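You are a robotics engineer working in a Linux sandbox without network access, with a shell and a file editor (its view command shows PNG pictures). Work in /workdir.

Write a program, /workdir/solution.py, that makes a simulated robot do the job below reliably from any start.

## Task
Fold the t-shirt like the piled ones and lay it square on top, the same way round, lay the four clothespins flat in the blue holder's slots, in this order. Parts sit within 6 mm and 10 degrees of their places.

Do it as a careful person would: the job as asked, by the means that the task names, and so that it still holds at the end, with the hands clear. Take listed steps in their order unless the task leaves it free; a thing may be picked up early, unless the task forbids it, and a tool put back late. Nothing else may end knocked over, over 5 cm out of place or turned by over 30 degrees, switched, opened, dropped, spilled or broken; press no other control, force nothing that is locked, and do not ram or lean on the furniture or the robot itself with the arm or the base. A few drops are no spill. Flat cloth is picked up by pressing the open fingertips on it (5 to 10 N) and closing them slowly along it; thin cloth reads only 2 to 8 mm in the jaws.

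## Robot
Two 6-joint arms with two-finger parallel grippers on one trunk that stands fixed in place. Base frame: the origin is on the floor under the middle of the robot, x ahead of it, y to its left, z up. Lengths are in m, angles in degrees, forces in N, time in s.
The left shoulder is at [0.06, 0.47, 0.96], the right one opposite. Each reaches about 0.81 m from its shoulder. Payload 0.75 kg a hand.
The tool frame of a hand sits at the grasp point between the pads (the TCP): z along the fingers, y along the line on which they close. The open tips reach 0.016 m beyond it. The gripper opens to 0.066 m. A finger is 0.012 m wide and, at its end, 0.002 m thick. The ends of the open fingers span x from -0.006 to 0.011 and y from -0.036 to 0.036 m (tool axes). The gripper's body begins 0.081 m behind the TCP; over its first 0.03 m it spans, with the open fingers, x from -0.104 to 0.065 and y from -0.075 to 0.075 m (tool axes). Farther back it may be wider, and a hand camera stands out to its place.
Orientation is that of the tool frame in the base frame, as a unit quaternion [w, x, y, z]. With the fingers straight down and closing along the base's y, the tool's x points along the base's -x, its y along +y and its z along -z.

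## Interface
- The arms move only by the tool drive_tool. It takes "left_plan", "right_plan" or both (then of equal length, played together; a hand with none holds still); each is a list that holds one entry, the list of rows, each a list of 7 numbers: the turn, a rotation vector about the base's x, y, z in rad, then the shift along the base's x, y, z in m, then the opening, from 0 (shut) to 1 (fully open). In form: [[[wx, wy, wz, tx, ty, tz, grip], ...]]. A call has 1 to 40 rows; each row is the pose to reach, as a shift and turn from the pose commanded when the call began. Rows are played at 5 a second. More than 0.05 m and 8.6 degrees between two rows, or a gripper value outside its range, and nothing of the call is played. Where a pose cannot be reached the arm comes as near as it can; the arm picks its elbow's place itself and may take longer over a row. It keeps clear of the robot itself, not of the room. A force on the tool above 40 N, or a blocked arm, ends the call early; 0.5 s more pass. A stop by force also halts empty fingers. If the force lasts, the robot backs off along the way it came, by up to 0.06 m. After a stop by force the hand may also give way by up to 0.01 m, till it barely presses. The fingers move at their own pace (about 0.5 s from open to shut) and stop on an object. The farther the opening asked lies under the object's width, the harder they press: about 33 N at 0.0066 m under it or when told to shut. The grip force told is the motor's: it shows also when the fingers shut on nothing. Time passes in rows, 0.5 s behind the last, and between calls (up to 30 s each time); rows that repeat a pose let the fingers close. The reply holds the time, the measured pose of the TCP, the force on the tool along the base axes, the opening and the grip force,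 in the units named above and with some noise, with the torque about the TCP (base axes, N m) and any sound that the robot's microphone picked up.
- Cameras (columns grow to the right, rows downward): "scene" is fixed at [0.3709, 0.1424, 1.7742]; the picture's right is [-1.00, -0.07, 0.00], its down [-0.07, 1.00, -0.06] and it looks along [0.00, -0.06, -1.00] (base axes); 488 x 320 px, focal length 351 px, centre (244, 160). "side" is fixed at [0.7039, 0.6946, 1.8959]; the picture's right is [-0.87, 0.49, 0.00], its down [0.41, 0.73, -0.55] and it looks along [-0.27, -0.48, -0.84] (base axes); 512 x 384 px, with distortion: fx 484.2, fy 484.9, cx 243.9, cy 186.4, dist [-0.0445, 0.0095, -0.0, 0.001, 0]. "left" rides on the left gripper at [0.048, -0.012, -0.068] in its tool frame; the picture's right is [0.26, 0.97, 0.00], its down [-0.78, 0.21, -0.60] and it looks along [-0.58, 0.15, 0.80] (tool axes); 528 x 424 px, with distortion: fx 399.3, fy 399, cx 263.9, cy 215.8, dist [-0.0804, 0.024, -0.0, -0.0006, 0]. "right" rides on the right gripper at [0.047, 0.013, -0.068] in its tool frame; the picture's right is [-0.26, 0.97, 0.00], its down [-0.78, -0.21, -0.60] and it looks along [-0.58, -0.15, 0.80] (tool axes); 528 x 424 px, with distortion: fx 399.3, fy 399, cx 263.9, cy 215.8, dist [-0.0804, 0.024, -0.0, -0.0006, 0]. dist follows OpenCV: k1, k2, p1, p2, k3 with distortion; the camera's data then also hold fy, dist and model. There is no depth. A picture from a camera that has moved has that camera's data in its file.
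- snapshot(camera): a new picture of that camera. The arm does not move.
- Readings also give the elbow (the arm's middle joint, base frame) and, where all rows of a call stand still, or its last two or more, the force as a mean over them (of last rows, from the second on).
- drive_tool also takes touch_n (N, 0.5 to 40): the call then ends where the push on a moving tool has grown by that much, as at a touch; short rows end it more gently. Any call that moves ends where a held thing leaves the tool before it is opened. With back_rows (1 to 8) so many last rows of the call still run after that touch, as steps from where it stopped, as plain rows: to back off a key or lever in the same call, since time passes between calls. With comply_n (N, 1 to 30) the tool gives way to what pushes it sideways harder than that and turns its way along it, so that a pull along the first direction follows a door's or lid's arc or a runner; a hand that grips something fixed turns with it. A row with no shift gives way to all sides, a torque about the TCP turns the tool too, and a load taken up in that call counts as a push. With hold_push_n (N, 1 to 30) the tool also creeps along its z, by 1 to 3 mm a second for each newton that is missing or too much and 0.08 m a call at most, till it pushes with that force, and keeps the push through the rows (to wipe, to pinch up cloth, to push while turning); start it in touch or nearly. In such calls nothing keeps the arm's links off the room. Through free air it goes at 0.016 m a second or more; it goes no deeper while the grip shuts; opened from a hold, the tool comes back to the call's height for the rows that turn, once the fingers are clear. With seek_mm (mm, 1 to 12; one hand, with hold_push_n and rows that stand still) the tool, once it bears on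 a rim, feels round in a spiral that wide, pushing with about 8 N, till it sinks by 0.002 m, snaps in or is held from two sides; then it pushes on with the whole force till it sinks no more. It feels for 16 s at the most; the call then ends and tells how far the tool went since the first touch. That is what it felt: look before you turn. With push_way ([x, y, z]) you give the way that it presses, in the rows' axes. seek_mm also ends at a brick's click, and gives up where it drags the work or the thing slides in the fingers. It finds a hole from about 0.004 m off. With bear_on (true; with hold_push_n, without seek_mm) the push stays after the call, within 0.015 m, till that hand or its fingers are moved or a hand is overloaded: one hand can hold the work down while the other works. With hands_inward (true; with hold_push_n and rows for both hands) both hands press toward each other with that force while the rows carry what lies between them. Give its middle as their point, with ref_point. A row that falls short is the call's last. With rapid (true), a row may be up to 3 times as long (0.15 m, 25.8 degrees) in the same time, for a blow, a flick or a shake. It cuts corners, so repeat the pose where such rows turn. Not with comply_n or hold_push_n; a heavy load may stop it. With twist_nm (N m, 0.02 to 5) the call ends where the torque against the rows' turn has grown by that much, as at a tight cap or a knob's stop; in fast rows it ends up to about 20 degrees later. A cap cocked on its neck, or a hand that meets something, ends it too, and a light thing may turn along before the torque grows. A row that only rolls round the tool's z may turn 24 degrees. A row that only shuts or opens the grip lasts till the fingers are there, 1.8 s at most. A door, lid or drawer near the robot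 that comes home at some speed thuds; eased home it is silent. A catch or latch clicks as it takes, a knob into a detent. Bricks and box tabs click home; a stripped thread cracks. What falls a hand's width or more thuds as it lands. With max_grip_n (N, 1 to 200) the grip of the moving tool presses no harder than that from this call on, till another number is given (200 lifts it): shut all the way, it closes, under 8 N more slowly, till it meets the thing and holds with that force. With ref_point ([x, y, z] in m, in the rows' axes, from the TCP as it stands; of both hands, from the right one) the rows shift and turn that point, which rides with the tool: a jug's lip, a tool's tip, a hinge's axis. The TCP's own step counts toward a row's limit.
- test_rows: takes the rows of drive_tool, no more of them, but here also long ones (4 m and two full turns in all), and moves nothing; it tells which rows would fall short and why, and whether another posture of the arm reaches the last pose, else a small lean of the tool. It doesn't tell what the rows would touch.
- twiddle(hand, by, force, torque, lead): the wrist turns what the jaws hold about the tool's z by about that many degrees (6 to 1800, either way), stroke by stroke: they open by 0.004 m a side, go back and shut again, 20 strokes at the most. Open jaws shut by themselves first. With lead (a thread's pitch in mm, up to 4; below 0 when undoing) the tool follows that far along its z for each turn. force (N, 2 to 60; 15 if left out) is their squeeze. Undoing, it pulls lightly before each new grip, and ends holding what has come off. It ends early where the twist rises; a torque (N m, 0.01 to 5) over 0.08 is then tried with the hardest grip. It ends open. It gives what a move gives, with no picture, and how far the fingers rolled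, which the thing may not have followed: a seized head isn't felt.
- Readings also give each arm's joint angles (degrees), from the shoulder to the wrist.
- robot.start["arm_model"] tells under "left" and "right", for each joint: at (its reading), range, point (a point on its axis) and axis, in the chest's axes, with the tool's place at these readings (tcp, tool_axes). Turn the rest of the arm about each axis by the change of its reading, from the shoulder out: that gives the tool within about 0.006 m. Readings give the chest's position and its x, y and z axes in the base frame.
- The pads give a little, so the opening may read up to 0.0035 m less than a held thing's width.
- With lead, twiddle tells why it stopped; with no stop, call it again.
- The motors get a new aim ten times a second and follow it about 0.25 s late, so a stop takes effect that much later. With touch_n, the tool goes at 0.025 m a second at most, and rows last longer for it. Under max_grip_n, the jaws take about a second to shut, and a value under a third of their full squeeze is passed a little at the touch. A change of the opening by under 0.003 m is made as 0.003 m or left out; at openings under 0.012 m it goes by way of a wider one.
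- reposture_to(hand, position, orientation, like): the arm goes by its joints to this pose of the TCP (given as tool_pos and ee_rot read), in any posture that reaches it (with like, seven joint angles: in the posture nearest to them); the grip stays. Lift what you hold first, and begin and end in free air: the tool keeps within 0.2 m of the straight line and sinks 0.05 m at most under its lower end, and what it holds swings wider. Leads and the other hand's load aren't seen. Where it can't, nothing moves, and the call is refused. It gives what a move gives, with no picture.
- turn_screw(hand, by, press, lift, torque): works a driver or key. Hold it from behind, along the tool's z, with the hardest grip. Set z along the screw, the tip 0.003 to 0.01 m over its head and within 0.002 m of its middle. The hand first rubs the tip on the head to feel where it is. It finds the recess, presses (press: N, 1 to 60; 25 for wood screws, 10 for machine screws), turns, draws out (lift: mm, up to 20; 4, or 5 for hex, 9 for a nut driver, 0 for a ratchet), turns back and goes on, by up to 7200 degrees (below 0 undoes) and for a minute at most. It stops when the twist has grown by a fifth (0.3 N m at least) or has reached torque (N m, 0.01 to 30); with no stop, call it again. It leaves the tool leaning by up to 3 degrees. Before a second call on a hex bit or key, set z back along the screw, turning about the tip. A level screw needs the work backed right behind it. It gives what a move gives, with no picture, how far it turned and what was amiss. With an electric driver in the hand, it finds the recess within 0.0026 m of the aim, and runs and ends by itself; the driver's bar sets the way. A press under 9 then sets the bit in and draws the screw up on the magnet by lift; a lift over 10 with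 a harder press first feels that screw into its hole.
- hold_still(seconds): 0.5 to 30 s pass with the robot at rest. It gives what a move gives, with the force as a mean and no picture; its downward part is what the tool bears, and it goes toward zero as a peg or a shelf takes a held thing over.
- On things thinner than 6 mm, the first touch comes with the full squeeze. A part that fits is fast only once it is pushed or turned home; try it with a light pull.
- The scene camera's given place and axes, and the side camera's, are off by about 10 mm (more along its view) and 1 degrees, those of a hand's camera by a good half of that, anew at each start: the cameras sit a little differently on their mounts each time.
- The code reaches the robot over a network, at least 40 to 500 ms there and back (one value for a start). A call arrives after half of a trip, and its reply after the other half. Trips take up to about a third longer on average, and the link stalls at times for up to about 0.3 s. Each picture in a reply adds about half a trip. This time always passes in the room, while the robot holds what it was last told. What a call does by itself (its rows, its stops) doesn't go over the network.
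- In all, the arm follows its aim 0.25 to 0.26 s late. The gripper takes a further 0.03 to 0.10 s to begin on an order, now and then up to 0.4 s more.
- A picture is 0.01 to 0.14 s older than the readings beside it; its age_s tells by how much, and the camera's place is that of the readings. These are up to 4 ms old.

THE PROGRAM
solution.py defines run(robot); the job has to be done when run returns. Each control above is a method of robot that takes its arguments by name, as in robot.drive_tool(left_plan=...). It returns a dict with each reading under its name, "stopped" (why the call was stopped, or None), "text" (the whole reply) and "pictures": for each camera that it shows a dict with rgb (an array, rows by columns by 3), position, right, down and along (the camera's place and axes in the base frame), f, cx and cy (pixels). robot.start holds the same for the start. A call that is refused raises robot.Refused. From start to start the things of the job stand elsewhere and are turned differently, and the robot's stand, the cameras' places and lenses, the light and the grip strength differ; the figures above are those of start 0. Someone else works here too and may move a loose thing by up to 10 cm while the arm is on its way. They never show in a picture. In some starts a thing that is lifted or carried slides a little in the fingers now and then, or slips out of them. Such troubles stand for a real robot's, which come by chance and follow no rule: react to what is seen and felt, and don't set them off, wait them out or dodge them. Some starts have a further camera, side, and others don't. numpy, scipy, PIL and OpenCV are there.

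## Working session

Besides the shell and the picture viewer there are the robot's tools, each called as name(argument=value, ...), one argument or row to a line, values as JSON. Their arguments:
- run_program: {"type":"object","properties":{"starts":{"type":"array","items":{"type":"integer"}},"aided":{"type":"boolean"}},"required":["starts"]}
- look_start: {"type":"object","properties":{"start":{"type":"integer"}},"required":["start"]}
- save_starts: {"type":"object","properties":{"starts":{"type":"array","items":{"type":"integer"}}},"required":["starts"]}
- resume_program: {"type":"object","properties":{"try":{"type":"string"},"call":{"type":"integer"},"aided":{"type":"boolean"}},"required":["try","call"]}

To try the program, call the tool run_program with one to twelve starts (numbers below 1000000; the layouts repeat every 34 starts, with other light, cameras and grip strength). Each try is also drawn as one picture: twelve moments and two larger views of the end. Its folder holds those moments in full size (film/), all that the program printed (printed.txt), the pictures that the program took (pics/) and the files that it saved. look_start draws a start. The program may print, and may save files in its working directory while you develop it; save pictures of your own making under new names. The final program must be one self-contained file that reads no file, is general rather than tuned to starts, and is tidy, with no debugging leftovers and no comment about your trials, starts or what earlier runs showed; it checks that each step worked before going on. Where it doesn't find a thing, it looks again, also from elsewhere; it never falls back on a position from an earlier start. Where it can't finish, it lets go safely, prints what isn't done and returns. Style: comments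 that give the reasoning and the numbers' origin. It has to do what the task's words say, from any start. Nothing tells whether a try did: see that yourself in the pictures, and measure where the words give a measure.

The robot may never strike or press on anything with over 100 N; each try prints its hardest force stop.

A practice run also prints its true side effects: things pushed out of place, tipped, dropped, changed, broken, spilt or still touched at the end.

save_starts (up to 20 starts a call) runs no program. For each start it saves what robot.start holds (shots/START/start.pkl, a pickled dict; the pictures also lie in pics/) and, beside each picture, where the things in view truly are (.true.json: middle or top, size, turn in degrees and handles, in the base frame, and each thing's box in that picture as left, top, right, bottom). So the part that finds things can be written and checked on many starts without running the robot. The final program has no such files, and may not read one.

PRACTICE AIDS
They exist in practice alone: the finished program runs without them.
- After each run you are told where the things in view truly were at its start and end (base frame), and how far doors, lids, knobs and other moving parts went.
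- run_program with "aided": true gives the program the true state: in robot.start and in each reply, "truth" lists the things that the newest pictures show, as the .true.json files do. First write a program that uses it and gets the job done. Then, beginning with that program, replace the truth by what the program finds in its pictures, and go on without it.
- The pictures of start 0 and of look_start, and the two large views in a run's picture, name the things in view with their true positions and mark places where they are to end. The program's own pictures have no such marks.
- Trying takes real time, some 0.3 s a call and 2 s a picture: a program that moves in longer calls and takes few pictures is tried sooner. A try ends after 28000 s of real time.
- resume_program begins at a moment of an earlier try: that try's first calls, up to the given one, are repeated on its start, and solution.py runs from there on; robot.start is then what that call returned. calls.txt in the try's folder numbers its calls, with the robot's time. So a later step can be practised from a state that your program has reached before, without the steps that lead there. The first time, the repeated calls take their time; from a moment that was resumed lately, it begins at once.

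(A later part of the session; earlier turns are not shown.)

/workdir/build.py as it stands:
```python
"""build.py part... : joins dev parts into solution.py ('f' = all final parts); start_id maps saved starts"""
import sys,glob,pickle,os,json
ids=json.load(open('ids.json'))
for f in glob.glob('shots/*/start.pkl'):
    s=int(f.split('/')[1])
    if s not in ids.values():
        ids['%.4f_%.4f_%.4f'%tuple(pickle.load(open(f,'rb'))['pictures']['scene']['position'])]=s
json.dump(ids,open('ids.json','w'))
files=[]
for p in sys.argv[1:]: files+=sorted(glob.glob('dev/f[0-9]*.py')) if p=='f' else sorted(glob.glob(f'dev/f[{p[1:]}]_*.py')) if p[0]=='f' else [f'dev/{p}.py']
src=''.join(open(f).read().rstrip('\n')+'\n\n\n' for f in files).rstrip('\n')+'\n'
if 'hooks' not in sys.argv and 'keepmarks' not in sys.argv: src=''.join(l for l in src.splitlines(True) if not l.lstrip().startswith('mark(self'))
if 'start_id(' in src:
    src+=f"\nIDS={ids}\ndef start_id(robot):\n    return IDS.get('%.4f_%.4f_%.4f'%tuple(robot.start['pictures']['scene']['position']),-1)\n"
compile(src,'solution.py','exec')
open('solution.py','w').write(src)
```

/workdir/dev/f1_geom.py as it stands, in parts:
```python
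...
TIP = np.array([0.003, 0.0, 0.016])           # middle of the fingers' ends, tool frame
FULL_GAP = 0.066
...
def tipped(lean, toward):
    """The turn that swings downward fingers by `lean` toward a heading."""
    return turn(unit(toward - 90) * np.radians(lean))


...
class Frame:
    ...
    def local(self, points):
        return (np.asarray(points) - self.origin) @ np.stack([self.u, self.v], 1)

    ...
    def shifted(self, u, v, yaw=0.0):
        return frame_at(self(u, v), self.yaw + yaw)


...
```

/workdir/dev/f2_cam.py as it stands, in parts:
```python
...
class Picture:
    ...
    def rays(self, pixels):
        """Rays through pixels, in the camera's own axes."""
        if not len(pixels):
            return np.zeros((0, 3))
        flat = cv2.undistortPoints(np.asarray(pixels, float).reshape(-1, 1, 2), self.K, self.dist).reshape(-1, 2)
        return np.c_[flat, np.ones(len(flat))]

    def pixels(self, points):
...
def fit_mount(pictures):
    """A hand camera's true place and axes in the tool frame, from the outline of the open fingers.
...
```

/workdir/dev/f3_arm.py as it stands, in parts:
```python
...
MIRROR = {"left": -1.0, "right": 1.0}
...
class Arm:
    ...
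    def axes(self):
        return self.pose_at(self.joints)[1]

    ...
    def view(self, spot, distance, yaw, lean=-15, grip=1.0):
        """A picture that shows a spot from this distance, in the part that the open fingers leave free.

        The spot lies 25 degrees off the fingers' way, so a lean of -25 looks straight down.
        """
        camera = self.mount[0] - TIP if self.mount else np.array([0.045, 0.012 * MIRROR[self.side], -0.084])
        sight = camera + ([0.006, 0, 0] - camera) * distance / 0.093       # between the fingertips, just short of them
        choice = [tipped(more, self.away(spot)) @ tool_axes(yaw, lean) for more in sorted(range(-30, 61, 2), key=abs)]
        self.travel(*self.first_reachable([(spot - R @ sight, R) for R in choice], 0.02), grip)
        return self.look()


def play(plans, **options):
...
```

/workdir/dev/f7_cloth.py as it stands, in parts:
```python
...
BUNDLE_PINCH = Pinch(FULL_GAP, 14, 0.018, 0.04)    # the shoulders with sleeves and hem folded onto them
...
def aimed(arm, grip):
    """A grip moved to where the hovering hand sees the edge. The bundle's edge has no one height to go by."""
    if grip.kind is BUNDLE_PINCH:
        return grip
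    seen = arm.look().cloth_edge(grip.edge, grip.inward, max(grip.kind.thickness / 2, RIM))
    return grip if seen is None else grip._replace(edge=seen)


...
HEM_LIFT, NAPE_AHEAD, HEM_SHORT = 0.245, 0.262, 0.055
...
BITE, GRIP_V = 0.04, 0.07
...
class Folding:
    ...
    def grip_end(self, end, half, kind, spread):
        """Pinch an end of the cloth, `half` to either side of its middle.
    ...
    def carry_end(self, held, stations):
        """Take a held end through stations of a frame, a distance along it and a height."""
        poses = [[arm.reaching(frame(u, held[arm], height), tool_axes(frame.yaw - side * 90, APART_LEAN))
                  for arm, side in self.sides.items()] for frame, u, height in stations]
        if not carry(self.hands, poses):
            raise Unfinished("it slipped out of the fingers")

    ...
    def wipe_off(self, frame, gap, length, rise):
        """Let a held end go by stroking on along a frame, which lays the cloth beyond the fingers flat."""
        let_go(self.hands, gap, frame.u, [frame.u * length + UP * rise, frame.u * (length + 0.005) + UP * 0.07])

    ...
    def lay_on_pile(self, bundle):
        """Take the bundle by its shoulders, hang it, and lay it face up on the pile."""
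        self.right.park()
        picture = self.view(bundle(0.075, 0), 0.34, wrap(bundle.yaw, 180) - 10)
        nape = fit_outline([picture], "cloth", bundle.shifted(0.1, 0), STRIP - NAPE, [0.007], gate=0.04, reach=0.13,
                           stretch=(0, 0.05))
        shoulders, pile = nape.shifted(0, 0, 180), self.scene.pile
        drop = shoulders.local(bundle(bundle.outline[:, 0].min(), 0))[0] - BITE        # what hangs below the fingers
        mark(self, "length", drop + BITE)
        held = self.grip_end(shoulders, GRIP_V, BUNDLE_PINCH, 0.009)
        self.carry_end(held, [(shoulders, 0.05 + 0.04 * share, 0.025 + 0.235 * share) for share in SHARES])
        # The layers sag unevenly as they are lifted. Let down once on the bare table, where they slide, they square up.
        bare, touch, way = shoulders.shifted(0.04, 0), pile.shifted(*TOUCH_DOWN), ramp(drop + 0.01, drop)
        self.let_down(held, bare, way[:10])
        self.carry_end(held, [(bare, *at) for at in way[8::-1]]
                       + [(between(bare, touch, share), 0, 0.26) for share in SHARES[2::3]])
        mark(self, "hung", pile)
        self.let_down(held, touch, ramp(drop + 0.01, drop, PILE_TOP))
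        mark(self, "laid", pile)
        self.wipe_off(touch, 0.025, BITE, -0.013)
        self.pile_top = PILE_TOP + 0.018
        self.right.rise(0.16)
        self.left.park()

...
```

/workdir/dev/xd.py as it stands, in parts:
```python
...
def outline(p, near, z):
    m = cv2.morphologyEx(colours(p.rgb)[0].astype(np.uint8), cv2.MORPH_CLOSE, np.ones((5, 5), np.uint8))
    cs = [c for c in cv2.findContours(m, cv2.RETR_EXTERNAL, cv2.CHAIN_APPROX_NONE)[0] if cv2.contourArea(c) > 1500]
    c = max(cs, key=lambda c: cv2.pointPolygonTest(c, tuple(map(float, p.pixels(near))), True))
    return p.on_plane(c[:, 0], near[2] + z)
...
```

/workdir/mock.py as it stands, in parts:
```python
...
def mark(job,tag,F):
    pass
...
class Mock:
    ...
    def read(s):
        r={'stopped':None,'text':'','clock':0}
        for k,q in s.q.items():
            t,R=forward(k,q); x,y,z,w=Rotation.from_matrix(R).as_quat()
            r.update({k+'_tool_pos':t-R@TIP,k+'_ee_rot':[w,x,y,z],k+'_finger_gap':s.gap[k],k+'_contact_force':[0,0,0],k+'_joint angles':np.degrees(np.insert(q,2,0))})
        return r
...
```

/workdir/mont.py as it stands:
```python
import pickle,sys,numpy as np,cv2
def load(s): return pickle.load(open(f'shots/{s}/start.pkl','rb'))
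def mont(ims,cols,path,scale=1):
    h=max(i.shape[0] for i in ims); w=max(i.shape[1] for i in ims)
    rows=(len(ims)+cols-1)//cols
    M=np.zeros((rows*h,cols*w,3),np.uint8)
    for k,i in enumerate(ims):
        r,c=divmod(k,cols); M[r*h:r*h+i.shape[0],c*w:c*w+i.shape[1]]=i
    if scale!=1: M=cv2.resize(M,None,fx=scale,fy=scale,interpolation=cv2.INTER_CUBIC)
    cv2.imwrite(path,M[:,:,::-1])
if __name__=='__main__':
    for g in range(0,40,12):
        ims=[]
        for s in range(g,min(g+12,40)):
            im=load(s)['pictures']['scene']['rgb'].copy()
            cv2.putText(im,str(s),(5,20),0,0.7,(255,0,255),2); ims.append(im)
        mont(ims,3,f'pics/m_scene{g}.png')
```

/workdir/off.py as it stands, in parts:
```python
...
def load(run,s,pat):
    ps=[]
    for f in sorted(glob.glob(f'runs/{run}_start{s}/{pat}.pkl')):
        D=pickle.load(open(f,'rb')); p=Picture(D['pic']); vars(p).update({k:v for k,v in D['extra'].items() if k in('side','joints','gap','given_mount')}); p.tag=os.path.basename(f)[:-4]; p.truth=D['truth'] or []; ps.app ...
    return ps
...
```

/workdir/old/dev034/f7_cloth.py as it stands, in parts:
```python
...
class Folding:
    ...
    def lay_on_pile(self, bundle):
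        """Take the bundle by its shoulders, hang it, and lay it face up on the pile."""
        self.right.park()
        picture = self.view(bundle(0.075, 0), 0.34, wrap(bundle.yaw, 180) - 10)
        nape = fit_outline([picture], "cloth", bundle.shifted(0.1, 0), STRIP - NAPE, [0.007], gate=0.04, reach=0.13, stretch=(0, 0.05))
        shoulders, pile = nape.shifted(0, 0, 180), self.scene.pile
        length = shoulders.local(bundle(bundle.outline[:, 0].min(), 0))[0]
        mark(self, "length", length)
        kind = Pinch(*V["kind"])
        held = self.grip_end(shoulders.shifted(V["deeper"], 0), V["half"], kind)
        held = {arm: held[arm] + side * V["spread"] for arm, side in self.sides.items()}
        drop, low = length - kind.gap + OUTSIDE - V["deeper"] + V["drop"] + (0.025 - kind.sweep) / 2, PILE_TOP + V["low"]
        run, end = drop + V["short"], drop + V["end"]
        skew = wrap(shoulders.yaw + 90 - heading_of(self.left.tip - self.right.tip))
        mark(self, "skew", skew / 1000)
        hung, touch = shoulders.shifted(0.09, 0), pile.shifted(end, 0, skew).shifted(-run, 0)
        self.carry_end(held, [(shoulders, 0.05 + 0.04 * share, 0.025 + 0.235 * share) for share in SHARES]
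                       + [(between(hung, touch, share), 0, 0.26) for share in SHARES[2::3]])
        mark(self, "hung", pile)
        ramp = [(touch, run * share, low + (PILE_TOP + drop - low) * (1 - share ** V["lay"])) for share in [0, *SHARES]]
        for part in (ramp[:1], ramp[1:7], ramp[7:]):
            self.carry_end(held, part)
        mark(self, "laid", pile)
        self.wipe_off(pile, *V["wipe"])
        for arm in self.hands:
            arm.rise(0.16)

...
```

View /workdir/pics/a.png

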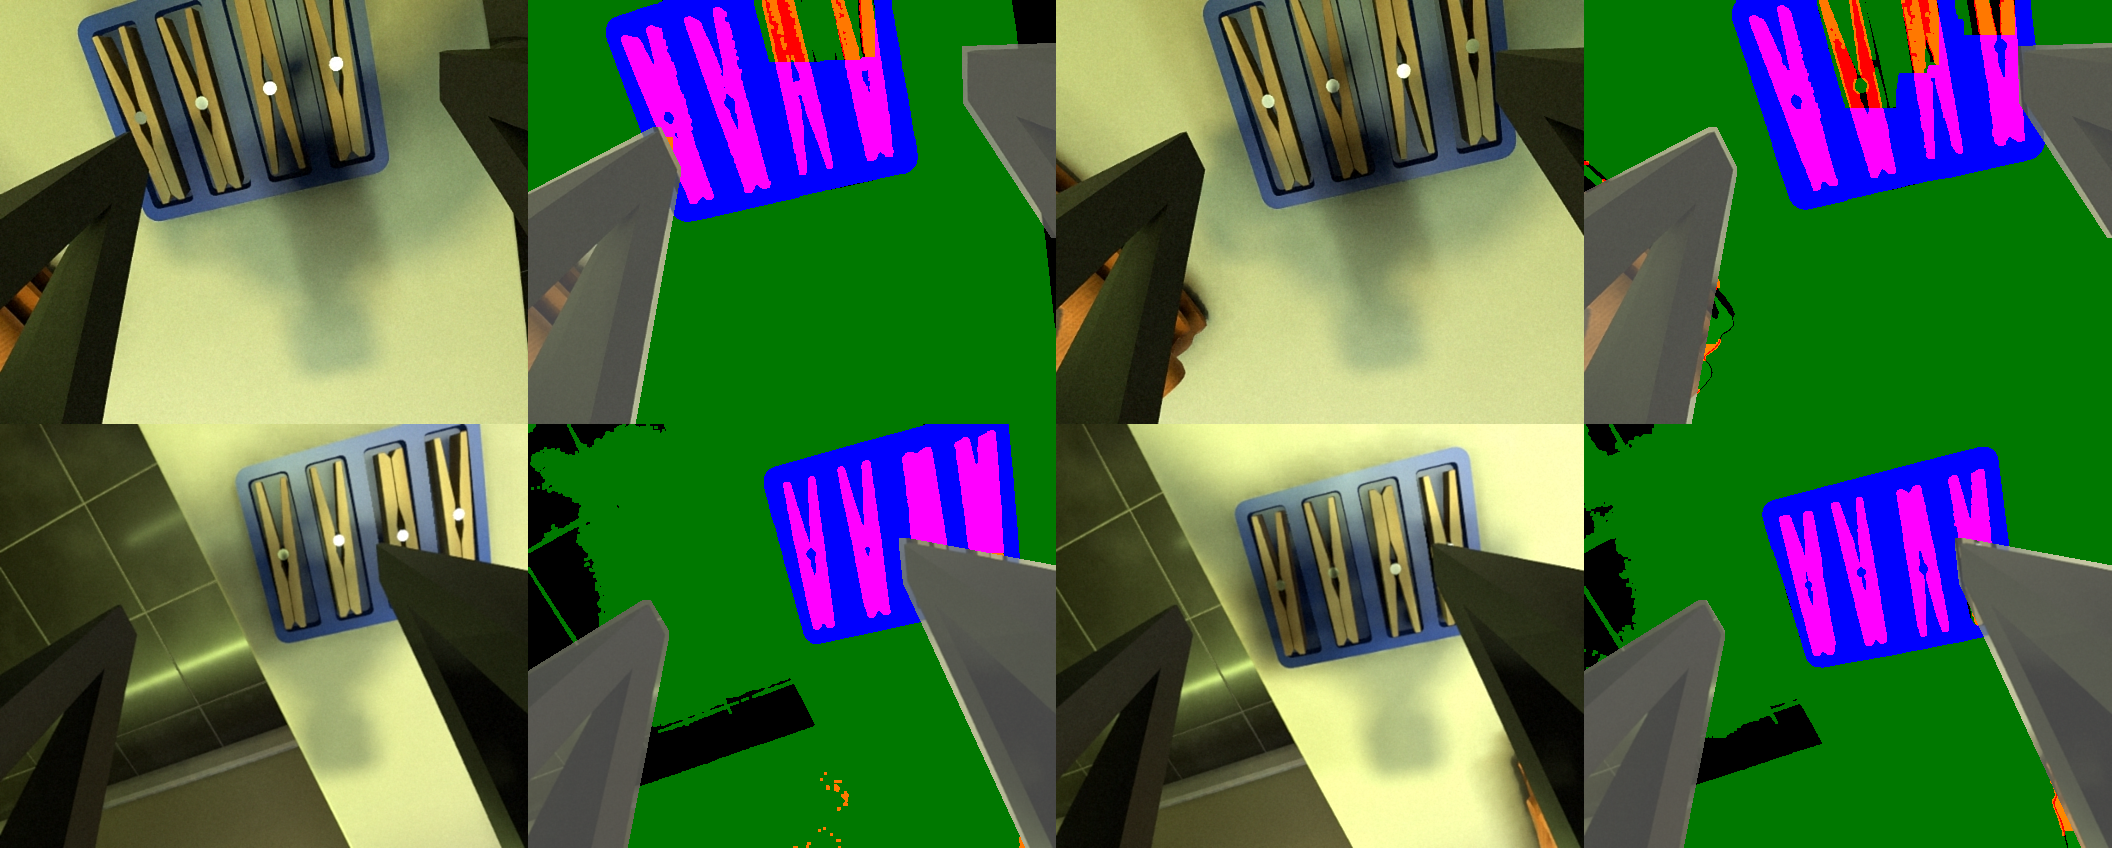

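```bash
cd /workdir && cat > t2.py <<'EOF'
exec(open('off.py').read())
seen={}
for d in sorted(glob.glob('runs/03[2-9]_start*')+glob.glob('runs/04*_start*')):
    s=int(d.split('start')[1])
    if s in seen or not os.path.exists(d+'/C0.pkl'): continue
    ps=load(d[5:8],s,'C*'); row=[]
    for side in ('right','left'):
        q=[p for p in ps if p.side==side]
        try: m=fit_mount(q)
        except Exception as e: print(s,e); continue
        p=q[0]; cam=m[0]-TIP
        def px(pt): return p.pixels(p.place+((pt-m[0])@m[1])@p.axes.T)
        spot=TIP+[0.006,0,0]
        # angle above the sight line at which the picture ends
        c=px(spot); top=p.rays([[c[0],0]])[0]; mid=p.rays([c])[0]
        row+=[p.K[0,0],p.K[1,2],*c,np.degrees(np.arccos(top@mid/np.linalg.norm(top)/np.linalg.norm(mid)))]
    seen[s]=row; print('%3d'%s,p.rgb.shape,' '.join('%6.1f'%x for x in row))
A=np.array(list(seen.values())); print(A.min(0),A.mean(0),A.max(0))
EOF
python3 t2.py
```

```text
  0 (424, 528, 3)  399.3  215.8  266.5  130.3   16.8  399.3  215.8  265.1  124.3   16.0
  1 (424, 528, 3)  399.3  215.8  244.4  157.9   20.7  399.3  215.8  291.4  144.3   18.7
 10 (424, 528, 3)  399.3  215.8  261.7  143.5   18.7  399.3  215.8  272.4  136.2   17.6
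 11 (424, 528, 3)  399.3  215.8  243.5  113.0   14.4  399.3  215.8  259.5  107.2   13.6
 16 (424, 528, 3)  399.3  215.8  261.1  143.4   18.6  399.3  215.8  268.7  174.9   23.1
 26 (424, 528, 3)  399.3  215.8  263.7  120.7   15.5  399.3  215.8  253.9  133.1   17.2
 27 (424, 528, 3)  399.3  215.8  245.2  139.0   18.0  399.3  215.8  274.5  122.3   15.7
 31 (424, 528, 3)  399.3  215.8  274.0  173.1   22.8  399.3  215.8  277.8  156.2   20.4
 32 (424, 528, 3)  399.3  215.8  254.2  154.1   20.1  399.3  215.8  284.4  145.7   19.0
  4 (424, 528, 3)  399.3  215.8  257.6  118.9   15.2  399.3  215.8  266.6  141.6   18.4
  5 (424, 528, 3)  399.3  215.8  276.9  149.7   19.5  399.3  215.8  258.2  130.0   16.8
  6 (424, 528, 3)  399.3  215.8  274.8  136.2   17.6  399.3  215.8  264.5  142.8   18.6
 14 (424, 528, 3)  399.3  215.8  262.2  152.1   19.9  399.3  215.8  267.1  142.4   18.5
 19 (424, 528, 3)  399.3  215.8  237.6  117.9   15.1  399.3  215.8  268.9  131.0   16.9
  2 (424, 528, 3)  399.3  215.8  245.3  126.3   16.3  399.3  215.8  259.9  136.9   17.7
 25 (424, 528, 3)  399.3  215.8  249.3  144.1   18.7  399.3  215.8  276.0  146.4   19.1
 28 (424, 528, 3)  399.3  215.8  241.2  133.8   17.3  399.3  215.8  297.0  102.9   13.0
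  7 (424, 528, 3)  399.3  215.8  253.2  142.2   18.5  399.3  215.8  282.6  149.1   19.4
  8 (424, 528, 3)  399.3  215.8  234.1  180.6   23.9  399.3  215.8  298.7  120.4   15.4
 13 (424, 528, 3)  399.3  215.8  242.1  134.6   17.4  399.3  215.8  269.2  136.7   17.7
 15 (424, 528, 3)  399.3  215.8  234.5  162.1   21.2  399.3  215.8  273.1  150.4   19.6
 21 (424, 528, 3)  399.3  215.8  240.0  100.2   12.7  399.3  215.8  263.7  125.7   16.2
 22 (424, 528, 3)  399.3  215.8  286.7  126.4   16.3  399.3  215.8  273.7  107.0   13.6
 23 (424, 528, 3)  399.3  215.8  271.3  120.1   15.4  399.3  215.8  269.3  144.6   18.8
 12 (424, 528, 3)  399.3  215.8  239.4  166.3   21.8  399.3  215.8  271.9  139.9   18.1
 17 (424, 528, 3)  399.3  215.8  222.1  142.6   18.5  399.3  215.8  285.0  138.0   17.9
  3 (424, 528, 3)  399.3  215.8  259.2  110.7   14.1  399.3  215.8  247.1  147.0   19.1
 33 (424, 528, 3)  399.3  215.8  260.9  150.9   19.7  399.3  215.8  280.5  150.9   19.7
 18 (424, 528, 3)  399.3  215.8  242.4  133.6   17.3  399.3  215.8  278.7  127.7   16.5
 20 (424, 528, 3)  399.3  215.8  244.9  137.2   17.8  399.3  215.8  285.2  164.8   21.6
 30 (424, 528, 3)  399.3  215.8  235.4  142.8   18.5  399.3  215.8  281.0  122.6   15.7
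 70 (424, 528, 3)  399.3  215.8  249.1  152.9   20.0  399.3  215.8  253.0  133.4   17.2
 71 (424, 528, 3)  399.3  215.8  252.2  154.5   20.2  399.3  215.8  272.5  120.9   15.5
 74 (424, 528, 3)  399.3  215.8  234.9  137.5   17.8  399.3  215.8  299.5  125.6   16.1
 75 (424, 528, 3)  399.3  215.8  254.9  135.1   17.5  399.3  215.8  249.9  138.3   17.9
 76 (424, 528, 3)  399.3  215.8  266.9  155.0   20.3  399.3  215.8  310.3  121.8   15.6
 77 (424, 528, 3)  399.3  215.8  270.4  137.2   17.8  399.3  215.8  268.1  149.0   19.4
 80 (424, 528, 3)  399.3  215.8  252.0  129.3   16.7  399.3  215.8  288.7  136.7   17.7
 82 (424, 528, 3)  399.3  215.8  249.8  141.4   18.3  399.3  215.8  262.1  106.2   13.5
 84 (424, 528, 3)  399.3  215.8  240.0  150.0   19.5  399.3  215.8  295.1  144.4   18.7
 85 (424, 528, 3)  399.3  215.8  287.8  165.5   21.7  399.3  215.8  276.1  131.6   17.0
 86 (424, 528, 3)  399.3  215.8  237.9  137.1   17.7  399.3  215.8  299.1  135.3   17.5
 87 (424, 528, 3)  399.3  215.8  274.3   87.0   10.9  399.3  215.8  260.6  125.3   16.1
 43 (424, 528, 3)  399.3  215.8  250.2  155.9   20.4  399.3  215.8  271.0  142.8   18.6
 45 (424, 528, 3)  399.3  215.8  230.1  136.1   17.6  399.3  215.8  273.2   99.8   12.6
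 58 (424, 528, 3)  399.3  215.8  256.0  137.1   17.8  399.3  215.8  283.6  134.5   17.4
 60 (424, 528, 3)  399.3  215.8  260.3   98.0   12.4  399.3  215.8  242.8  159.8   20.9
 63 (424, 528, 3)  399.3  215.8  254.3  123.0   15.8  399.3  215.8  263.3  155.5   20.3
 65 (424, 528, 3)  399.3  215.8  262.5  159.1   20.8  399.3  215.8  280.9  167.5   22.0
 67 (424, 528, 3)  399.3  215.8  251.5  144.4   18.8  399.3  215.8  269.5  159.8   20.9
 68 (424, 528, 3)  399.3  215.8  245.6  140.3   18.2  399.3  215.8  293.3  136.0   17.6
 83 (424, 528, 3)  399.3  215.8  239.4  146.6   19.1  399.3  215.8  252.6  145.5   18.9
 90 (424, 528, 3)  399.3  215.8  248.5  140.9   18.3  399.3  215.8  267.8  104.6   13.3
[399.3 215.8 222.1  87.   10.9 399.3 215.8 242.8  99.8  12.6] [399.3 215.8 252.7 139.   18.  399.3 215.8 273.6 136.2  17.6] [399.3 215.8 287.8 180.6  23.9 399.3 215.8 310.3 174.9  23.1]
```

```bash
cd /workdir && mkdir -p old/dev041 && cp dev/f*.py old/dev041/ && python3 - <<'EOF'
import re
p='dev/f3_arm.py'; s=open(p).read()
old=s[s.index("        camera = self.mount[0] - TIP if self.mount"):s.index("        choice = [tipped(more")]
new='''        camera = self.mount[0] - TIP if self.mount else np.array([0.045, 0.012 * MIRROR[self.side], -0.084])
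        sight = [0.006, 0, 0] - camera                         # between the fingertips, just short of them
        if self.mount:                 # where they sit high in the picture, lower: 140 rows stay above the spot
            _, down, along = self.mount[1].T
            sight += down * max(-0.19 * sight @ along - sight @ down, 0)
        sight = camera + sight * distance / np.linalg.norm(sight)
'''
s=s.replace(old,new); open(p,'w').write(s)
p='dev/f7_cloth.py'; s=open(p).read()
old=s[s.index("        drop = shoulders.local(bundle("):s.index("        self.carry_end(held, [(shoulders, 0.05")]
new='''        length = shoulders.local(bundle(bundle.outline[:, 0].min(), 0))[0]
        mark(self, "length", length)
        # The longer the bundle, the farther back its hem lies. Past 0.225 m the usual bite may miss it.
        deeper = np.clip(3 * (length - 0.225), 0, 0.02)
        drop = length - BITE - deeper                          # what hangs below the fingers
        held = self.grip_end(shoulders.shifted(deeper * SHIFT, 0), GRIP_V, BUNDLE_PINCH._replace(sweep=0.04 + deeper * (1 - SHIFT)), 0.009)
'''
s=s.replace(old,new).replace("self.wipe_off(touch, 0.025, BITE, -0.013)","self.wipe_off(touch, 0.025, BITE + deeper, -0.013)").replace("if grip.kind is BUNDLE_PINCH:","if grip.kind.gap == FULL_GAP:")
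s=s.replace("[(shoulders, 0.05 + 0.04 * share,","[(shoulders, 0.05 + deeper + 0.04 * share,")
open(p,'w').write(s)
EOF
cat dev/y6.py; python3 -c "
import numpy as np
print(np.linalg.norm(np.array([0.006,0,0])-np.array([0.045,0.012,-0.084])))"; cat mockall.sh; ls shots | wc -l
```

```text
VARIANTS = {}
0.09338629449764028
(python3 mock.py $(seq 0 16) & python3 mock.py $(seq 17 33); wait) | sort -n | cut -c1-200
40
```

```bash
cd /workdir && python3 -c "
import json; print(sorted(json.load(open('ids.json')).values()))"; cat > dev/y6.py <<'EOF'
SHIFT = 0.45
VARIANTS = {s: dict(PINS=False, HEM_SHORT=0.077, SHIFT=k) for k, ss in ((1.0, (3, 8, 12, 17, 20)), (0.4, (2, 7, 14, 19, 30))) for s in ss}
EOF
python3 build.py f dbg hooks y6 && head -30 mock.py
```

```text
[0, 1, 2, 3, 4, 5, 6, 7, 8, 9, 10, 11, 12, 13, 14, 15, 16, 17, 18, 19, 20, 21, 22, 23, 24, 25, 26, 27, 28, 29, 30, 31, 32, 33, 34, 35, 36, 37, 38, 39]
"""mock.py layouts.. : runs the final parts on an ideal robot with flat drawn things; reports joint limits and clearances"""
import sys,glob,pickle,traceback,os
for f in sorted(glob.glob('dev/f[1-9]*.py')): exec(open(f).read())
import lay
np.set_printoptions(suppress=True,linewidth=170,precision=3,legacy='1.25')

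def mark(job,tag,F):
    pass
ST=pickle.load(open('shots/0/start.pkl','rb'))
BODY=np.array([[x,y,z] for x in np.linspace(-.104,.065,9) for y in np.linspace(-.075,.075,7) for z in(-.081,-.111) if abs(x)<.035 or abs(y)<.035])-TIP
class Mock:
    def __init__(s,l):
        s.start=ST; s.q={k:np.radians(ST[k+'_joint angles'])[[0,1,3,4,5,6]] for k in SHOULDER}; s.cmd={k:forward(k,s.q[k]) for k in SHOULDER}
        s.gap={k:.066 for k in SHOULDER}; s.cloth=(l['S'],SHIRT); s.pile=l['P']; s.holder=frame_at(l['holder'][0]['centre'],l['holder'][0]['yaw'])
        s.pins=[frame_at(t['centre'],t['yaw']) for t in l['pins']]; s.held=None; s.stage='C'; s.worst={}; s.calls=s.pics=s.rows=0
        s.mount={}
        for k in SHOULDER:
            p=Picture(ST['pictures'][k]); w,x,y,z=ST[k+'_ee_rot']; R=Rotation.from_quat([x,y,z,w]).as_matrix(); s.mount[k]=R.T@(p.place-ST[k+'_tool_pos']),R.T@p.axes
    def note(s,key,v):
        k=(s.stage,key); s.worst[k]=max(s.worst.get(k,-9e9),v)
    def read(s):
        r={'stopped':None,'text':'','clock':0}
        for k,q in s.q.items():
            t,R=forward(k,q); x,y,z,w=Rotation.from_matrix(R).as_quat()
            r.update({k+'_tool_pos':t-R@TIP,k+'_ee_rot':[w,x,y,z],k+'_finger_gap':s.gap[k],k+'_contact_force':[0,0,0],k+'_joint angles':np.degrees(np.insert(q,2,0))})
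        return r
    def drive_tool(s,left_plan=None,right_plan=None,**o):
        s.calls+=1; plans={k:np.array(p[0]) for k,p in(('left',left_plan),('right',right_plan)) if p}; n=len(next(iter(plans.values()))); assert n<=40; s.rows+=n; c0=dict(s.cmd)
        for i in range(n):
            for k,rows in plans.items():
```

run_program(
  starts=[3,8,12,17,20,2,7,14,19,30,43,87],
  aided=true,
)

```text
start 3: the program ran to its end; ended at 593 s after 302 calls; force stops 0; side effects: none; picture: runs/042_start3/film.png
truly, at the start (base frame, m): orange t-shirt middle [0.529, 0.22, 0.742], its own corners (two of the hem, then the upper outer ends) [[0.301, 0.049, 0.742], [0.294, 0.382, 0.742], [0.639, 0.475, 0.743], [0.649, -0.03, 0.743]], the middle of its top edge [0.732, 0.224, 0.742], 100% lying open; blue holder middle [0.382, -0.278, 0.746], turned -179.0 degrees; clothespin middle [0.299, -0.152, 0.748], turned 86.0 degrees; clothespin middle [0.26, -0.214, 0.748], turned 98.0 degrees; clothespin middle [0.332, -0.046, 0.748], turned -66.0 degrees; clothespin middle [0.418, -0.129, 0.748], turned 59.0 degrees; folded orange t-shirt middle [0.617, -0.207, 0.771], turned -73.0 degrees; folded orange t-shirt middle [0.627, -0.196, 0.75], turned -76.0 degrees
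truly, at the end (base frame, m): orange t-shirt middle [0.598, -0.211, 0.793], its own corners (two of the hem, then the upper outer ends) [[0.68, -0.131, 0.802], [0.721, -0.197, 0.797], [0.591, -0.202, 0.795], [0.591, -0.258, 0.791]], the middle of its top edge [0.691, -0.174, 0.788], 28% lying open; blue holder middle [0.382, -0.278, 0.746], turned -179.0 degrees; clothespin middle [0.299, -0.152, 0.748], turned 86.0 degrees; clothespin middle [0.26, -0.214, 0.748], turned 98.0 degrees; clothespin middle [0.332, -0.046, 0.748], turned -66.0 degrees; clothespin middle [0.36, -0.144, 0.748], turned 90.0 degrees; mustard pot middle [0.347, 0.579, 0.757], turned 90.0 degrees; pepper pot middle [0.307, 0.634, 0.768], turned 90.0 degrees; salt pot middle [0.382, 0.634, 0.768], turned 90.0 degrees; egg spoon middle [0.345, 0.685, 0.748], turned -88.0 degrees; egg spoon middle [0.345, 0.734, 0.748], turned -92.0 degrees

start 8: the program ran to its end; ended at 624 s after 316 calls; force stops 0; side effects: none; picture: runs/042_start8/film.png
truly, at the start (base frame, m): orange t-shirt middle [0.529, 0.226, 0.742], its own corners (two of the hem, then the upper outer ends) [[0.289, 0.071, 0.742], [0.306, 0.404, 0.742], [0.656, 0.472, 0.743], [0.631, -0.032, 0.743]], the middle of its top edge [0.732, 0.216, 0.742], 100% lying open; blue holder middle [0.374, -0.328, 0.746], turned 3.0 degrees; clothespin middle [0.285, -0.097, 0.748], turned -122.0 degrees; clothespin middle [0.346, -0.082, 0.748], turned -99.0 degrees; clothespin middle [0.37, -0.189, 0.748], turned 106.0 degrees; clothespin middle [0.428, -0.154, 0.748], turned -96.0 degrees; folded orange t-shirt middle [0.666, -0.239, 0.771], turned -80.0 degrees; folded orange t-shirt middle [0.677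, -0.228, 0.75], turned -83.0 degrees
truly, at the end (base frame, m): orange t-shirt middle [0.651, -0.235, 0.794], its own corners (two of the hem, then the upper outer ends) [[0.743, -0.188, 0.797], [0.742, -0.256, 0.797], [0.658, -0.174, 0.797], [0.685, -0.279, 0.79]], the middle of its top edge [0.753, -0.208, 0.793], 27% lying open; blue holder middle [0.374, -0.328, 0.746], turned 3.0 degrees; clothespin middle [0.285, -0.097, 0.748], turned -122.0 degrees; clothespin middle [0.346, -0.082, 0.748], turned -99.0 degrees; clothespin middle [0.37, -0.189, 0.748], turned 106.0 degrees; clothespin middle [0.33, -0.21, 0.748], turned -88.0 degrees; mustard pot middle [0.347, 0.579, 0.757], turned 90.0 degrees; pepper pot middle [0.307, 0.634, 0.768], turned 90.0 degrees; salt pot middle [0.382, 0.634, 0.768], turned 90.0 degrees; egg spoon middle [0.344, 0.686, 0.748], turned -88.0 degrees; egg spoon middle [0.344, 0.734, 0.748], turned -92.0 degrees

start 12: the program ran to its end; ended at 610 s after 298 calls; force stops 0; side effects: none; picture: runs/042_start12/film.png
truly, at the start (base frame, m): orange t-shirt middle [0.534, 0.217, 0.742], its own corners (two of the hem, then the upper outer ends) [[0.306, 0.047, 0.742], [0.3, 0.379, 0.742], [0.645, 0.471, 0.743], [0.653, -0.033, 0.743]], the middle of its top edge [0.737, 0.221, 0.742], 100% lying open; blue holder middle [0.361, -0.315, 0.746], turned -164.0 degrees; clothespin middle [0.279, -0.071, 0.748], turned 82.0 degrees; clothespin middle [0.326, -0.051, 0.748], turned -90.0 degrees; clothespin middle [0.407, -0.035, 0.748], turned 102.0 degrees; clothespin middle [0.358, -0.17, 0.748], turned -82.0 degrees; folded orange t-shirt middle [0.627, -0.218, 0.771], turned -80.0 degrees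; folded orange t-shirt middle [0.638, -0.206, 0.75], turned -82.0 degrees
truly, at the end (base frame, m): orange t-shirt middle [0.611, -0.221, 0.793], its own corners (two of the hem, then the upper outer ends) [[0.71, -0.151, 0.793], [0.724, -0.251, 0.796], [0.604, -0.172, 0.796], [0.611, -0.264, 0.787]], the middle of its top edge [0.715, -0.205, 0.79], 28% lying open; blue holder middle [0.361, -0.315, 0.746], turned -164.0 degrees; clothespin middle [0.279, -0.071, 0.748], turned 82.0 degrees; clothespin middle [0.326, -0.051, 0.748], turned -90.0 degrees; clothespin middle [0.318, -0.153, 0.748], turned 91.0 degrees; clothespin middle [0.358, -0.17, 0.748], turned -82.0 degrees; mustard pot middle [0.347, 0.579, 0.757], turned 90.0 degrees; breakfast tray middle [0.547, 0.783, 0.751], turned -90.0 degrees

start 17: the program ran to its end; ended at 557 s after 262 calls; force stops 0; side effects: none; picture: runs/042_start17/film.png
truly, at the start (base frame, m): orange t-shirt middle [0.495, 0.208, 0.742], its own corners (two of the hem, then the upper outer ends) [[0.277, 0.025, 0.742], [0.251, 0.357, 0.742], [0.59, 0.469, 0.743], [0.629, -0.034, 0.743]], the middle of its top edge [0.697, 0.224, 0.742], 100% lying open; blue holder middle [0.289, -0.309, 0.746], turned -82.0 degrees; clothespin middle [0.324, -0.051, 0.748], turned 109.0 degrees; clothespin middle [0.254, -0.03, 0.748], turned -71.0 degrees; clothespin middle [0.256, -0.148, 0.748], turned 64.0 degrees; clothespin middle [0.391, -0.198, 0.748], turned -75.0 degrees; folded orange t-shirt middle [0.63, -0.215, 0.771], turned -70.0 degrees; folded orange t-shirt middle [0.639, -0.206, 0.75], turned -72.0 degrees
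truly, at the end (base frame, m): orange t-shirt middle [0.608, -0.223, 0.795], its own corners (two of the hem, then the upper outer ends) [[0.687, -0.177, 0.79], [0.718, -0.218, 0.794], [0.603, -0.172, 0.796], [0.62, -0.268, 0.791]], the middle of its top edge [0.704, -0.187, 0.792], 26% lying open; blue holder middle [0.289, -0.309, 0.746], turned -82.0 degrees; clothespin middle [0.324, -0.051, 0.748], turned 109.0 degrees; clothespin middle [0.254, -0.03, 0.748], turned -71.0 degrees; clothespin middle [0.256, -0.148, 0.748], turned 64.0 degrees; clothespin middle [0.391, -0.198, 0.748], turned -75.0 degrees; mustard pot middle [0.297, 0.579, 0.757], turned 90.0 degrees; breakfast tray middle [0.497, 0.783, 0.751], turned -90.0 degrees

start 20: the program ran to its end; ended at 585 s after 310 calls; force stops 0; side effects: none; picture: runs/042_start20/film.png
truly, at the start (base frame, m): orange t-shirt middle [0.504, 0.249, 0.742], its own corners (two of the hem, then the upper outer ends) [[0.267, 0.091, 0.742], [0.278, 0.423, 0.742], [0.627, 0.497, 0.743], [0.61, -0.007, 0.743]], the middle of its top edge [0.707, 0.242, 0.742], 100% lying open; blue holder middle [0.377, -0.292, 0.746], turned 170.0 degrees; clothespin middle [0.29, -0.132, 0.748], turned 73.0 degrees; clothespin middle [0.353, -0.052, 0.748], turned -90.0 degrees; clothespin middle [0.44, -0.036, 0.748], turned -56.0 degrees; clothespin middle [0.533, -0.085, 0.748], turned 155.0 degrees; folded orange t-shirt middle [0.587, -0.249, 0.771], turned -89.0 degrees; folded orange t-shirt middle [0.597, -0.245, 0.75], turned -91.0 degrees
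truly, at the end (base frame, m): orange t-shirt middle [0.585, -0.242, 0.795], its own corners (two of the hem, then the upper outer ends) [[0.668, -0.187, 0.791], [0.665, -0.267, 0.795], [0.599, -0.187, 0.795], [0.619, -0.297, 0.791]], the middle of its top edge [0.696, -0.244, 0.783], 27% lying open; blue holder middle [0.377, -0.292, 0.746], turned 170.0 degrees; clothespin middle [0.29, -0.132, 0.748], turned 73.0 degrees; clothespin middle [0.353, -0.052, 0.748], turned -90.0 degrees; clothespin middle [0.285, -0.033, 0.748], turned 180.0 degrees; clothespin middle [0.334, -0.162, 0.748], turned -89.0 degrees; mustard pot middle [0.347, 0.579, 0.757], turned 90.0 degrees; salt pot middle [0.382, 0.634, 0.768], turned 90.0 degrees; egg cup middle [0.309, 0.797, 0.758], turned 90.0 degrees; egg cup middle [0.381, 0.797, 0.758], turned 90.0 degrees; folded orange t-shirt middle [0.586, -0.245, 0.771], turned -92.0 degrees; breakfast tray middle [0.547, 0.784, 0.751], turned -90.0 degrees

start 2: the program ran to its end; ended at 603 s after 347 calls; force stops 0; side effects: none; picture: runs/042_start2/film.png
truly, at the start (base frame, m): orange t-shirt middle [0.568, 0.251, 0.742], its own corners (two of the hem, then the upper outer ends) [[0.337, 0.084, 0.742], [0.337, 0.417, 0.742], [0.683, 0.503, 0.743], [0.683, -0.002, 0.743]], the middle of its top edge [0.771, 0.251, 0.742], 100% lying open; blue holder middle [0.438, -0.229, 0.746], turned 90.0 degrees; clothespin middle [0.355, -0.104, 0.748], turned 86.0 degrees; clothespin middle [0.433, 0.002, 0.748], turned 1.0 degrees; clothespin middle [0.422, -0.072, 0.748], turned 112.0 degrees; clothespin middle [0.49, -0.103, 0.748], turned -110.0 degrees; folded orange t-shirt middle [0.66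, -0.131, 0.771], turned -93.0 degrees; folded orange t-shirt middle [0.67, -0.131, 0.75], turned -95.0 degrees
truly, at the end (base frame, m): orange t-shirt middle [0.644, -0.134, 0.796], its own corners (two of the hem, then the upper outer ends) [[0.753, -0.095, 0.798], [0.732, -0.193, 0.799], [0.653, -0.084, 0.796], [0.644, -0.186, 0.795]], the middle of its top edge [0.747, -0.133, 0.793], 25% lying open; blue holder middle [0.438, -0.229, 0.746], turned 90.0 degrees; clothespin middle [0.355, -0.104, 0.748], turned 86.0 degrees; clothespin middle [0.359, -0.004, 0.748], turned 0.0 degrees; clothespin middle [0.556, -0.268, 0.748], turned 0.0 degrees; clothespin middle [0.349, -0.041, 0.748], turned -180.0 degrees

start 7: the program ran to its end; ended at 617 s after 319 calls; force stops 0; side effects: none; picture: runs/042_start7/film.png
truly, at the start (base frame, m): orange t-shirt middle [0.591, 0.224, 0.742], its own corners (two of the hem, then the upper outer ends) [[0.344, 0.081, 0.742], [0.377, 0.413, 0.742], [0.73, 0.464, 0.743], [0.681, -0.038, 0.743]], the middle of its top edge [0.793, 0.205, 0.742], 100% lying open; blue holder middle [0.397, -0.291, 0.746], turned -90.0 degrees; clothespin middle [0.339, -0.139, 0.748], turned -91.0 degrees; clothespin middle [0.411, -0.025, 0.748], turned -121.0 degrees; clothespin middle [0.502, -0.282, 0.748], turned -96.0 degrees; clothespin middle [0.492, -0.131, 0.748], turned -128.0 degrees; folded orange t-shirt middle [0.732, -0.201, 0.771], turned -84.0 degrees
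truly, at the end (base frame, m): orange t-shirt middle [0.716, -0.2, 0.792], its own corners (two of the hem, then the upper outer ends) [[0.81, -0.147, 0.791], [0.8, -0.229, 0.794], [0.708, -0.145, 0.796], [0.735, -0.239, 0.792]], the middle of its top edge [0.82, -0.18, 0.789], 27% lying open; blue holder middle [0.397, -0.291, 0.746], turned -90.0 degrees; clothespin middle [0.339, -0.139, 0.748], turned -91.0 degrees; clothespin middle [0.411, -0.025, 0.748], turned -121.0 degrees; clothespin middle [0.493, -0.339, 0.748], turned -89.0 degrees; clothespin middle [0.387, -0.162, 0.748], turned -90.0 degrees; salt pot middle [0.432, 0.634, 0.768], turned 90.0 degrees; egg spoon middle [0.395, 0.685, 0.748], turned -88.0 degrees; egg spoon middle [0.395, 0.734, 0.748], turned -92.0 degrees; egg cup middle [0.359, 0.797, 0.758], turned 90.0 degrees; egg cup middle [0.431, 0.797, 0.758], turned 90.0 degrees

start 14: the program ran to its end; ended at 592 s after 337 calls; force stops 1, the hardest at 40 N; side effects: none; picture: runs/042_start14/film.png
truly, at the start (base frame, m): orange t-shirt middle [0.564, 0.273, 0.742], its own corners (two of the hem, then the upper outer ends) [[0.327, 0.114, 0.742], [0.338, 0.447, 0.742], [0.687, 0.522, 0.743], [0.671, 0.017, 0.743]], the middle of its top edge [0.767, 0.267, 0.742], 100% lying open; blue holder middle [0.413, -0.245, 0.746], turned -123.0 degrees; clothespin middle [0.351, -0.078, 0.748], turned 95.0 degrees; clothespin middle [0.399, -0.089, 0.748], turned -82.0 degrees; clothespin middle [0.445, -0.081, 0.748], turned 91.0 degrees; clothespin middle [0.537, 0.023, 0.748], turned -107.0 degrees; folded orange t-shirt middle [0.653, -0.185, 0.771], turned -95.0 degrees
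truly, at the end (base frame, m): orange t-shirt middle [0.64, -0.188, 0.795], its own corners (two of the hem, then the upper outer ends) [[0.728, -0.156, 0.796], [0.712, -0.25, 0.794], [0.677, -0.133, 0.802], [0.651, -0.239, 0.797]], the middle of its top edge [0.742, -0.207, 0.795], 24% lying open; blue holder middle [0.413, -0.245, 0.746], turned -123.0 degrees; clothespin middle [0.351, -0.078, 0.748], turned 95.0 degrees; clothespin middle [0.399, -0.089, 0.748], turned -82.0 degrees; clothespin middle [0.341, -0.182, 0.748], turned 89.0 degrees; clothespin middle [0.338, -0.005, 0.748], turned -1.0 degrees; mustard pot middle [0.397, 0.629, 0.757], turned 90.0 degrees; pepper pot middle [0.357, 0.684, 0.768], turned 90.0 degrees; salt pot middle [0.432, 0.684, 0.768], turned 90.0 degrees

start 19: the program ran to its end; ended at 573 s after 344 calls; force stops 0; side effects: none; picture: runs/042_start19/film.png
truly, at the start (base frame, m): orange t-shirt middle [0.6, 0.253, 0.742], its own corners (two of the hem, then the upper outer ends) [[0.363, 0.094, 0.742], [0.374, 0.427, 0.742], [0.723, 0.501, 0.743], [0.707, -0.003, 0.743]], the middle of its top edge [0.803, 0.246, 0.742], 100% lying open; blue holder middle [0.422, -0.239, 0.746], turned 174.0 degrees; clothespin middle [0.353, -0.036, 0.748], turned 86.0 degrees; clothespin middle [0.393, -0.117, 0.748], turned -94.0 degrees; clothespin middle [0.451, -0.062, 0.748], turned 96.0 degrees; clothespin middle [0.524, 0.023, 0.748], turned -106.0 degrees; folded orange t-shirt middle [0.689, -0.172, 0.771], turned -67.0 degrees
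truly, at the end (base frame, m): orange t-shirt middle [0.67, -0.176, 0.794], its own corners (two of the hem, then the upper outer ends) [[0.747, -0.09, 0.791], [0.779, -0.171, 0.789], [0.66, -0.116, 0.797], [0.693, -0.217, 0.79]], the middle of its top edge [0.763, -0.142, 0.79], 27% lying open; blue holder middle [0.422, -0.239, 0.746], turned 174.0 degrees; clothespin middle [0.353, -0.036, 0.748], turned 86.0 degrees; clothespin middle [0.393, -0.117, 0.748], turned -94.0 degrees; clothespin middle [0.437, -0.122, 0.748], turned 90.0 degrees; clothespin middle [0.459, 0.012, 0.748], turned 0.0 degrees

start 30: the program ran to its end; ended at 483 s after 292 calls; force stops 0; side effects: none; picture: runs/042_start30/film.png
truly, at the start (base frame, m): orange t-shirt middle [0.497, 0.295, 0.742], its own corners (two of the hem, then the upper outer ends) [[0.271, 0.121, 0.742], [0.26, 0.454, 0.742], [0.603, 0.552, 0.743], [0.621, 0.047, 0.743]], the middle of its top edge [0.7, 0.303, 0.742], 100% lying open; blue holder middle [0.283, -0.248, 0.746], turned 13.0 degrees; clothespin middle [0.373, -0.021, 0.748], turned 61.0 degrees; clothespin middle [0.281, -0.11, 0.748], turned -83.0 degrees; clothespin middle [0.265, -0.026, 0.748], turned 180.0 degrees; clothespin middle [0.377, -0.097, 0.748], turned 11.0 degrees; folded orange t-shirt middle [0.59, -0.137, 0.771], turned -105.0 degrees; folded orange t-shirt middle [0.599, -0.137, 0.75], turned -108.0 degrees
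truly, at the end (base frame, m): orange t-shirt middle [0.57, -0.126, 0.794], its own corners (two of the hem, then the upper outer ends) [[0.675, -0.101, 0.799], [0.626, -0.199, 0.794], [0.597, -0.068, 0.801], [0.57, -0.181, 0.791]], the middle of its top edge [0.673, -0.152, 0.787], 26% lying open; blue holder middle [0.283, -0.248, 0.746], turned 13.0 degrees; clothespin middle [0.373, -0.021, 0.748], turned 61.0 degrees; clothespin middle [0.281, -0.11, 0.748], turned -83.0 degrees; clothespin middle [0.265, -0.026, 0.748], turned 180.0 degrees; clothespin middle [0.423, -0.267, 0.748], turned 1.0 degrees

start 43: the program ran to its end; ended at 621 s after 411 calls; force stops 0; side effects: none; picture: runs/042_start43/film.png
truly, at the start (base frame, m): orange t-shirt middle [0.452, 0.281, 0.742], its own corners (two of the hem, then the upper outer ends) [[0.214, 0.124, 0.742], [0.228, 0.457, 0.742], [0.577, 0.528, 0.743], [0.556, 0.024, 0.743]], the middle of its top edge [0.655, 0.272, 0.742], 100% lying open; blue holder middle [0.286, -0.257, 0.746], turned -179.0 degrees; clothespin middle [0.271, 0.03, 0.748], turned 84.0 degrees; clothespin middle [0.253, -0.106, 0.748], turned -101.0 degrees; clothespin middle [0.33, -0.106, 0.748], turned 127.0 degrees; clothespin middle [0.439, 0.002, 0.748], turned 161.0 degrees; folded orange t-shirt middle [0.508, -0.198, 0.771], turned -87.0 degrees; folded orange t-shirt middle [0.519, -0.192, 0.75], turned -89.0 degrees
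truly, at the end (base frame, m): orange t-shirt middle [0.484, -0.193, 0.796], its own corners (two of the hem, then the upper outer ends) [[0.578, -0.102, 0.802], [0.556, -0.25, 0.796], [0.481, -0.138, 0.808], [0.5, -0.246, 0.796]], the middle of its top edge [0.576, -0.2, 0.788], 25% lying open; blue holder middle [0.286, -0.257, 0.746], turned -179.0 degrees; clothespin middle [0.333, -0.255, 0.754], turned 90.0 degrees; clothespin middle [0.239, -0.258, 0.754], turned -89.0 degrees; clothespin middle [0.272, -0.257, 0.754], turned 90.0 degrees; clothespin middle [0.303, -0.258, 0.754], turned -90.0 degrees; mustard pot middle [0.297, 0.629, 0.757], turned 90.0 degrees; salt pot middle [0.332, 0.684, 0.768], turned 90.0 degrees; pepper pot middle [0.257, 0.684, 0.768], turned 90.0 degrees; egg spoon middle [0.295, 0.735, 0.748], turned -88.0 degrees; egg spoon middle [0.295, 0.784, 0.748], turned -92.0 degrees; folded orange t-shirt middle [0.504, -0.195, 0.771], turned -88.0 degrees

start 87: the program ran to its end; ended at 887 s after 461 calls; force stops 0; side effects: none; picture: runs/042_start87/film.png
truly, at the start (base frame, m): orange t-shirt middle [0.6, 0.253, 0.742], its own corners (two of the hem, then the upper outer ends) [[0.363, 0.094, 0.742], [0.374, 0.427, 0.742], [0.723, 0.501, 0.743], [0.707, -0.003, 0.743]], the middle of its top edge [0.803, 0.246, 0.742], 100% lying open; blue holder middle [0.422, -0.239, 0.746], turned 174.0 degrees; clothespin middle [0.353, -0.036, 0.748], turned 86.0 degrees; clothespin middle [0.393, -0.117, 0.748], turned -94.0 degrees; clothespin middle [0.451, -0.062, 0.748], turned 96.0 degrees; clothespin middle [0.524, 0.023, 0.748], turned -106.0 degrees; folded orange t-shirt middle [0.689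, -0.172, 0.771], turned -67.0 degrees; folded orange t-shirt middle [0.696, -0.164, 0.75], turned -69.0 degrees
truly, at the end (base frame, m): orange t-shirt middle [0.666, -0.186, 0.8], its own corners (two of the hem, then the upper outer ends) [[0.694, -0.162, 0.799], [0.768, -0.173, 0.788], [0.671, -0.121, 0.798], [0.67, -0.203, 0.806]], the middle of its top edge [0.765, -0.142, 0.783], 25% lying open; blue holder middle [0.42, -0.239, 0.746], turned 174.0 degrees; clothespin middle [0.406, -0.236, 0.754], turned 84.0 degrees; clothespin middle [0.373, -0.233, 0.754], turned -96.0 degrees; clothespin middle [0.438, -0.24, 0.754], turned 83.0 degrees; clothespin middle [0.467, -0.246, 0.754], turned 83.0 degrees; mustard pot middle [0.397, 0.629, 0.757], turned 90.0 degrees; pepper pot middle [0.357, 0.684, 0.768], turned 90.0 degrees; salt pot middle [0.432, 0.684, 0.768], turned 90.0 degrees; egg spoon middle [0.395, 0.735, 0.748], turned -88.0 degrees; egg spoon middle [0.395, 0.784, 0.748], turned -92.0 degrees
```

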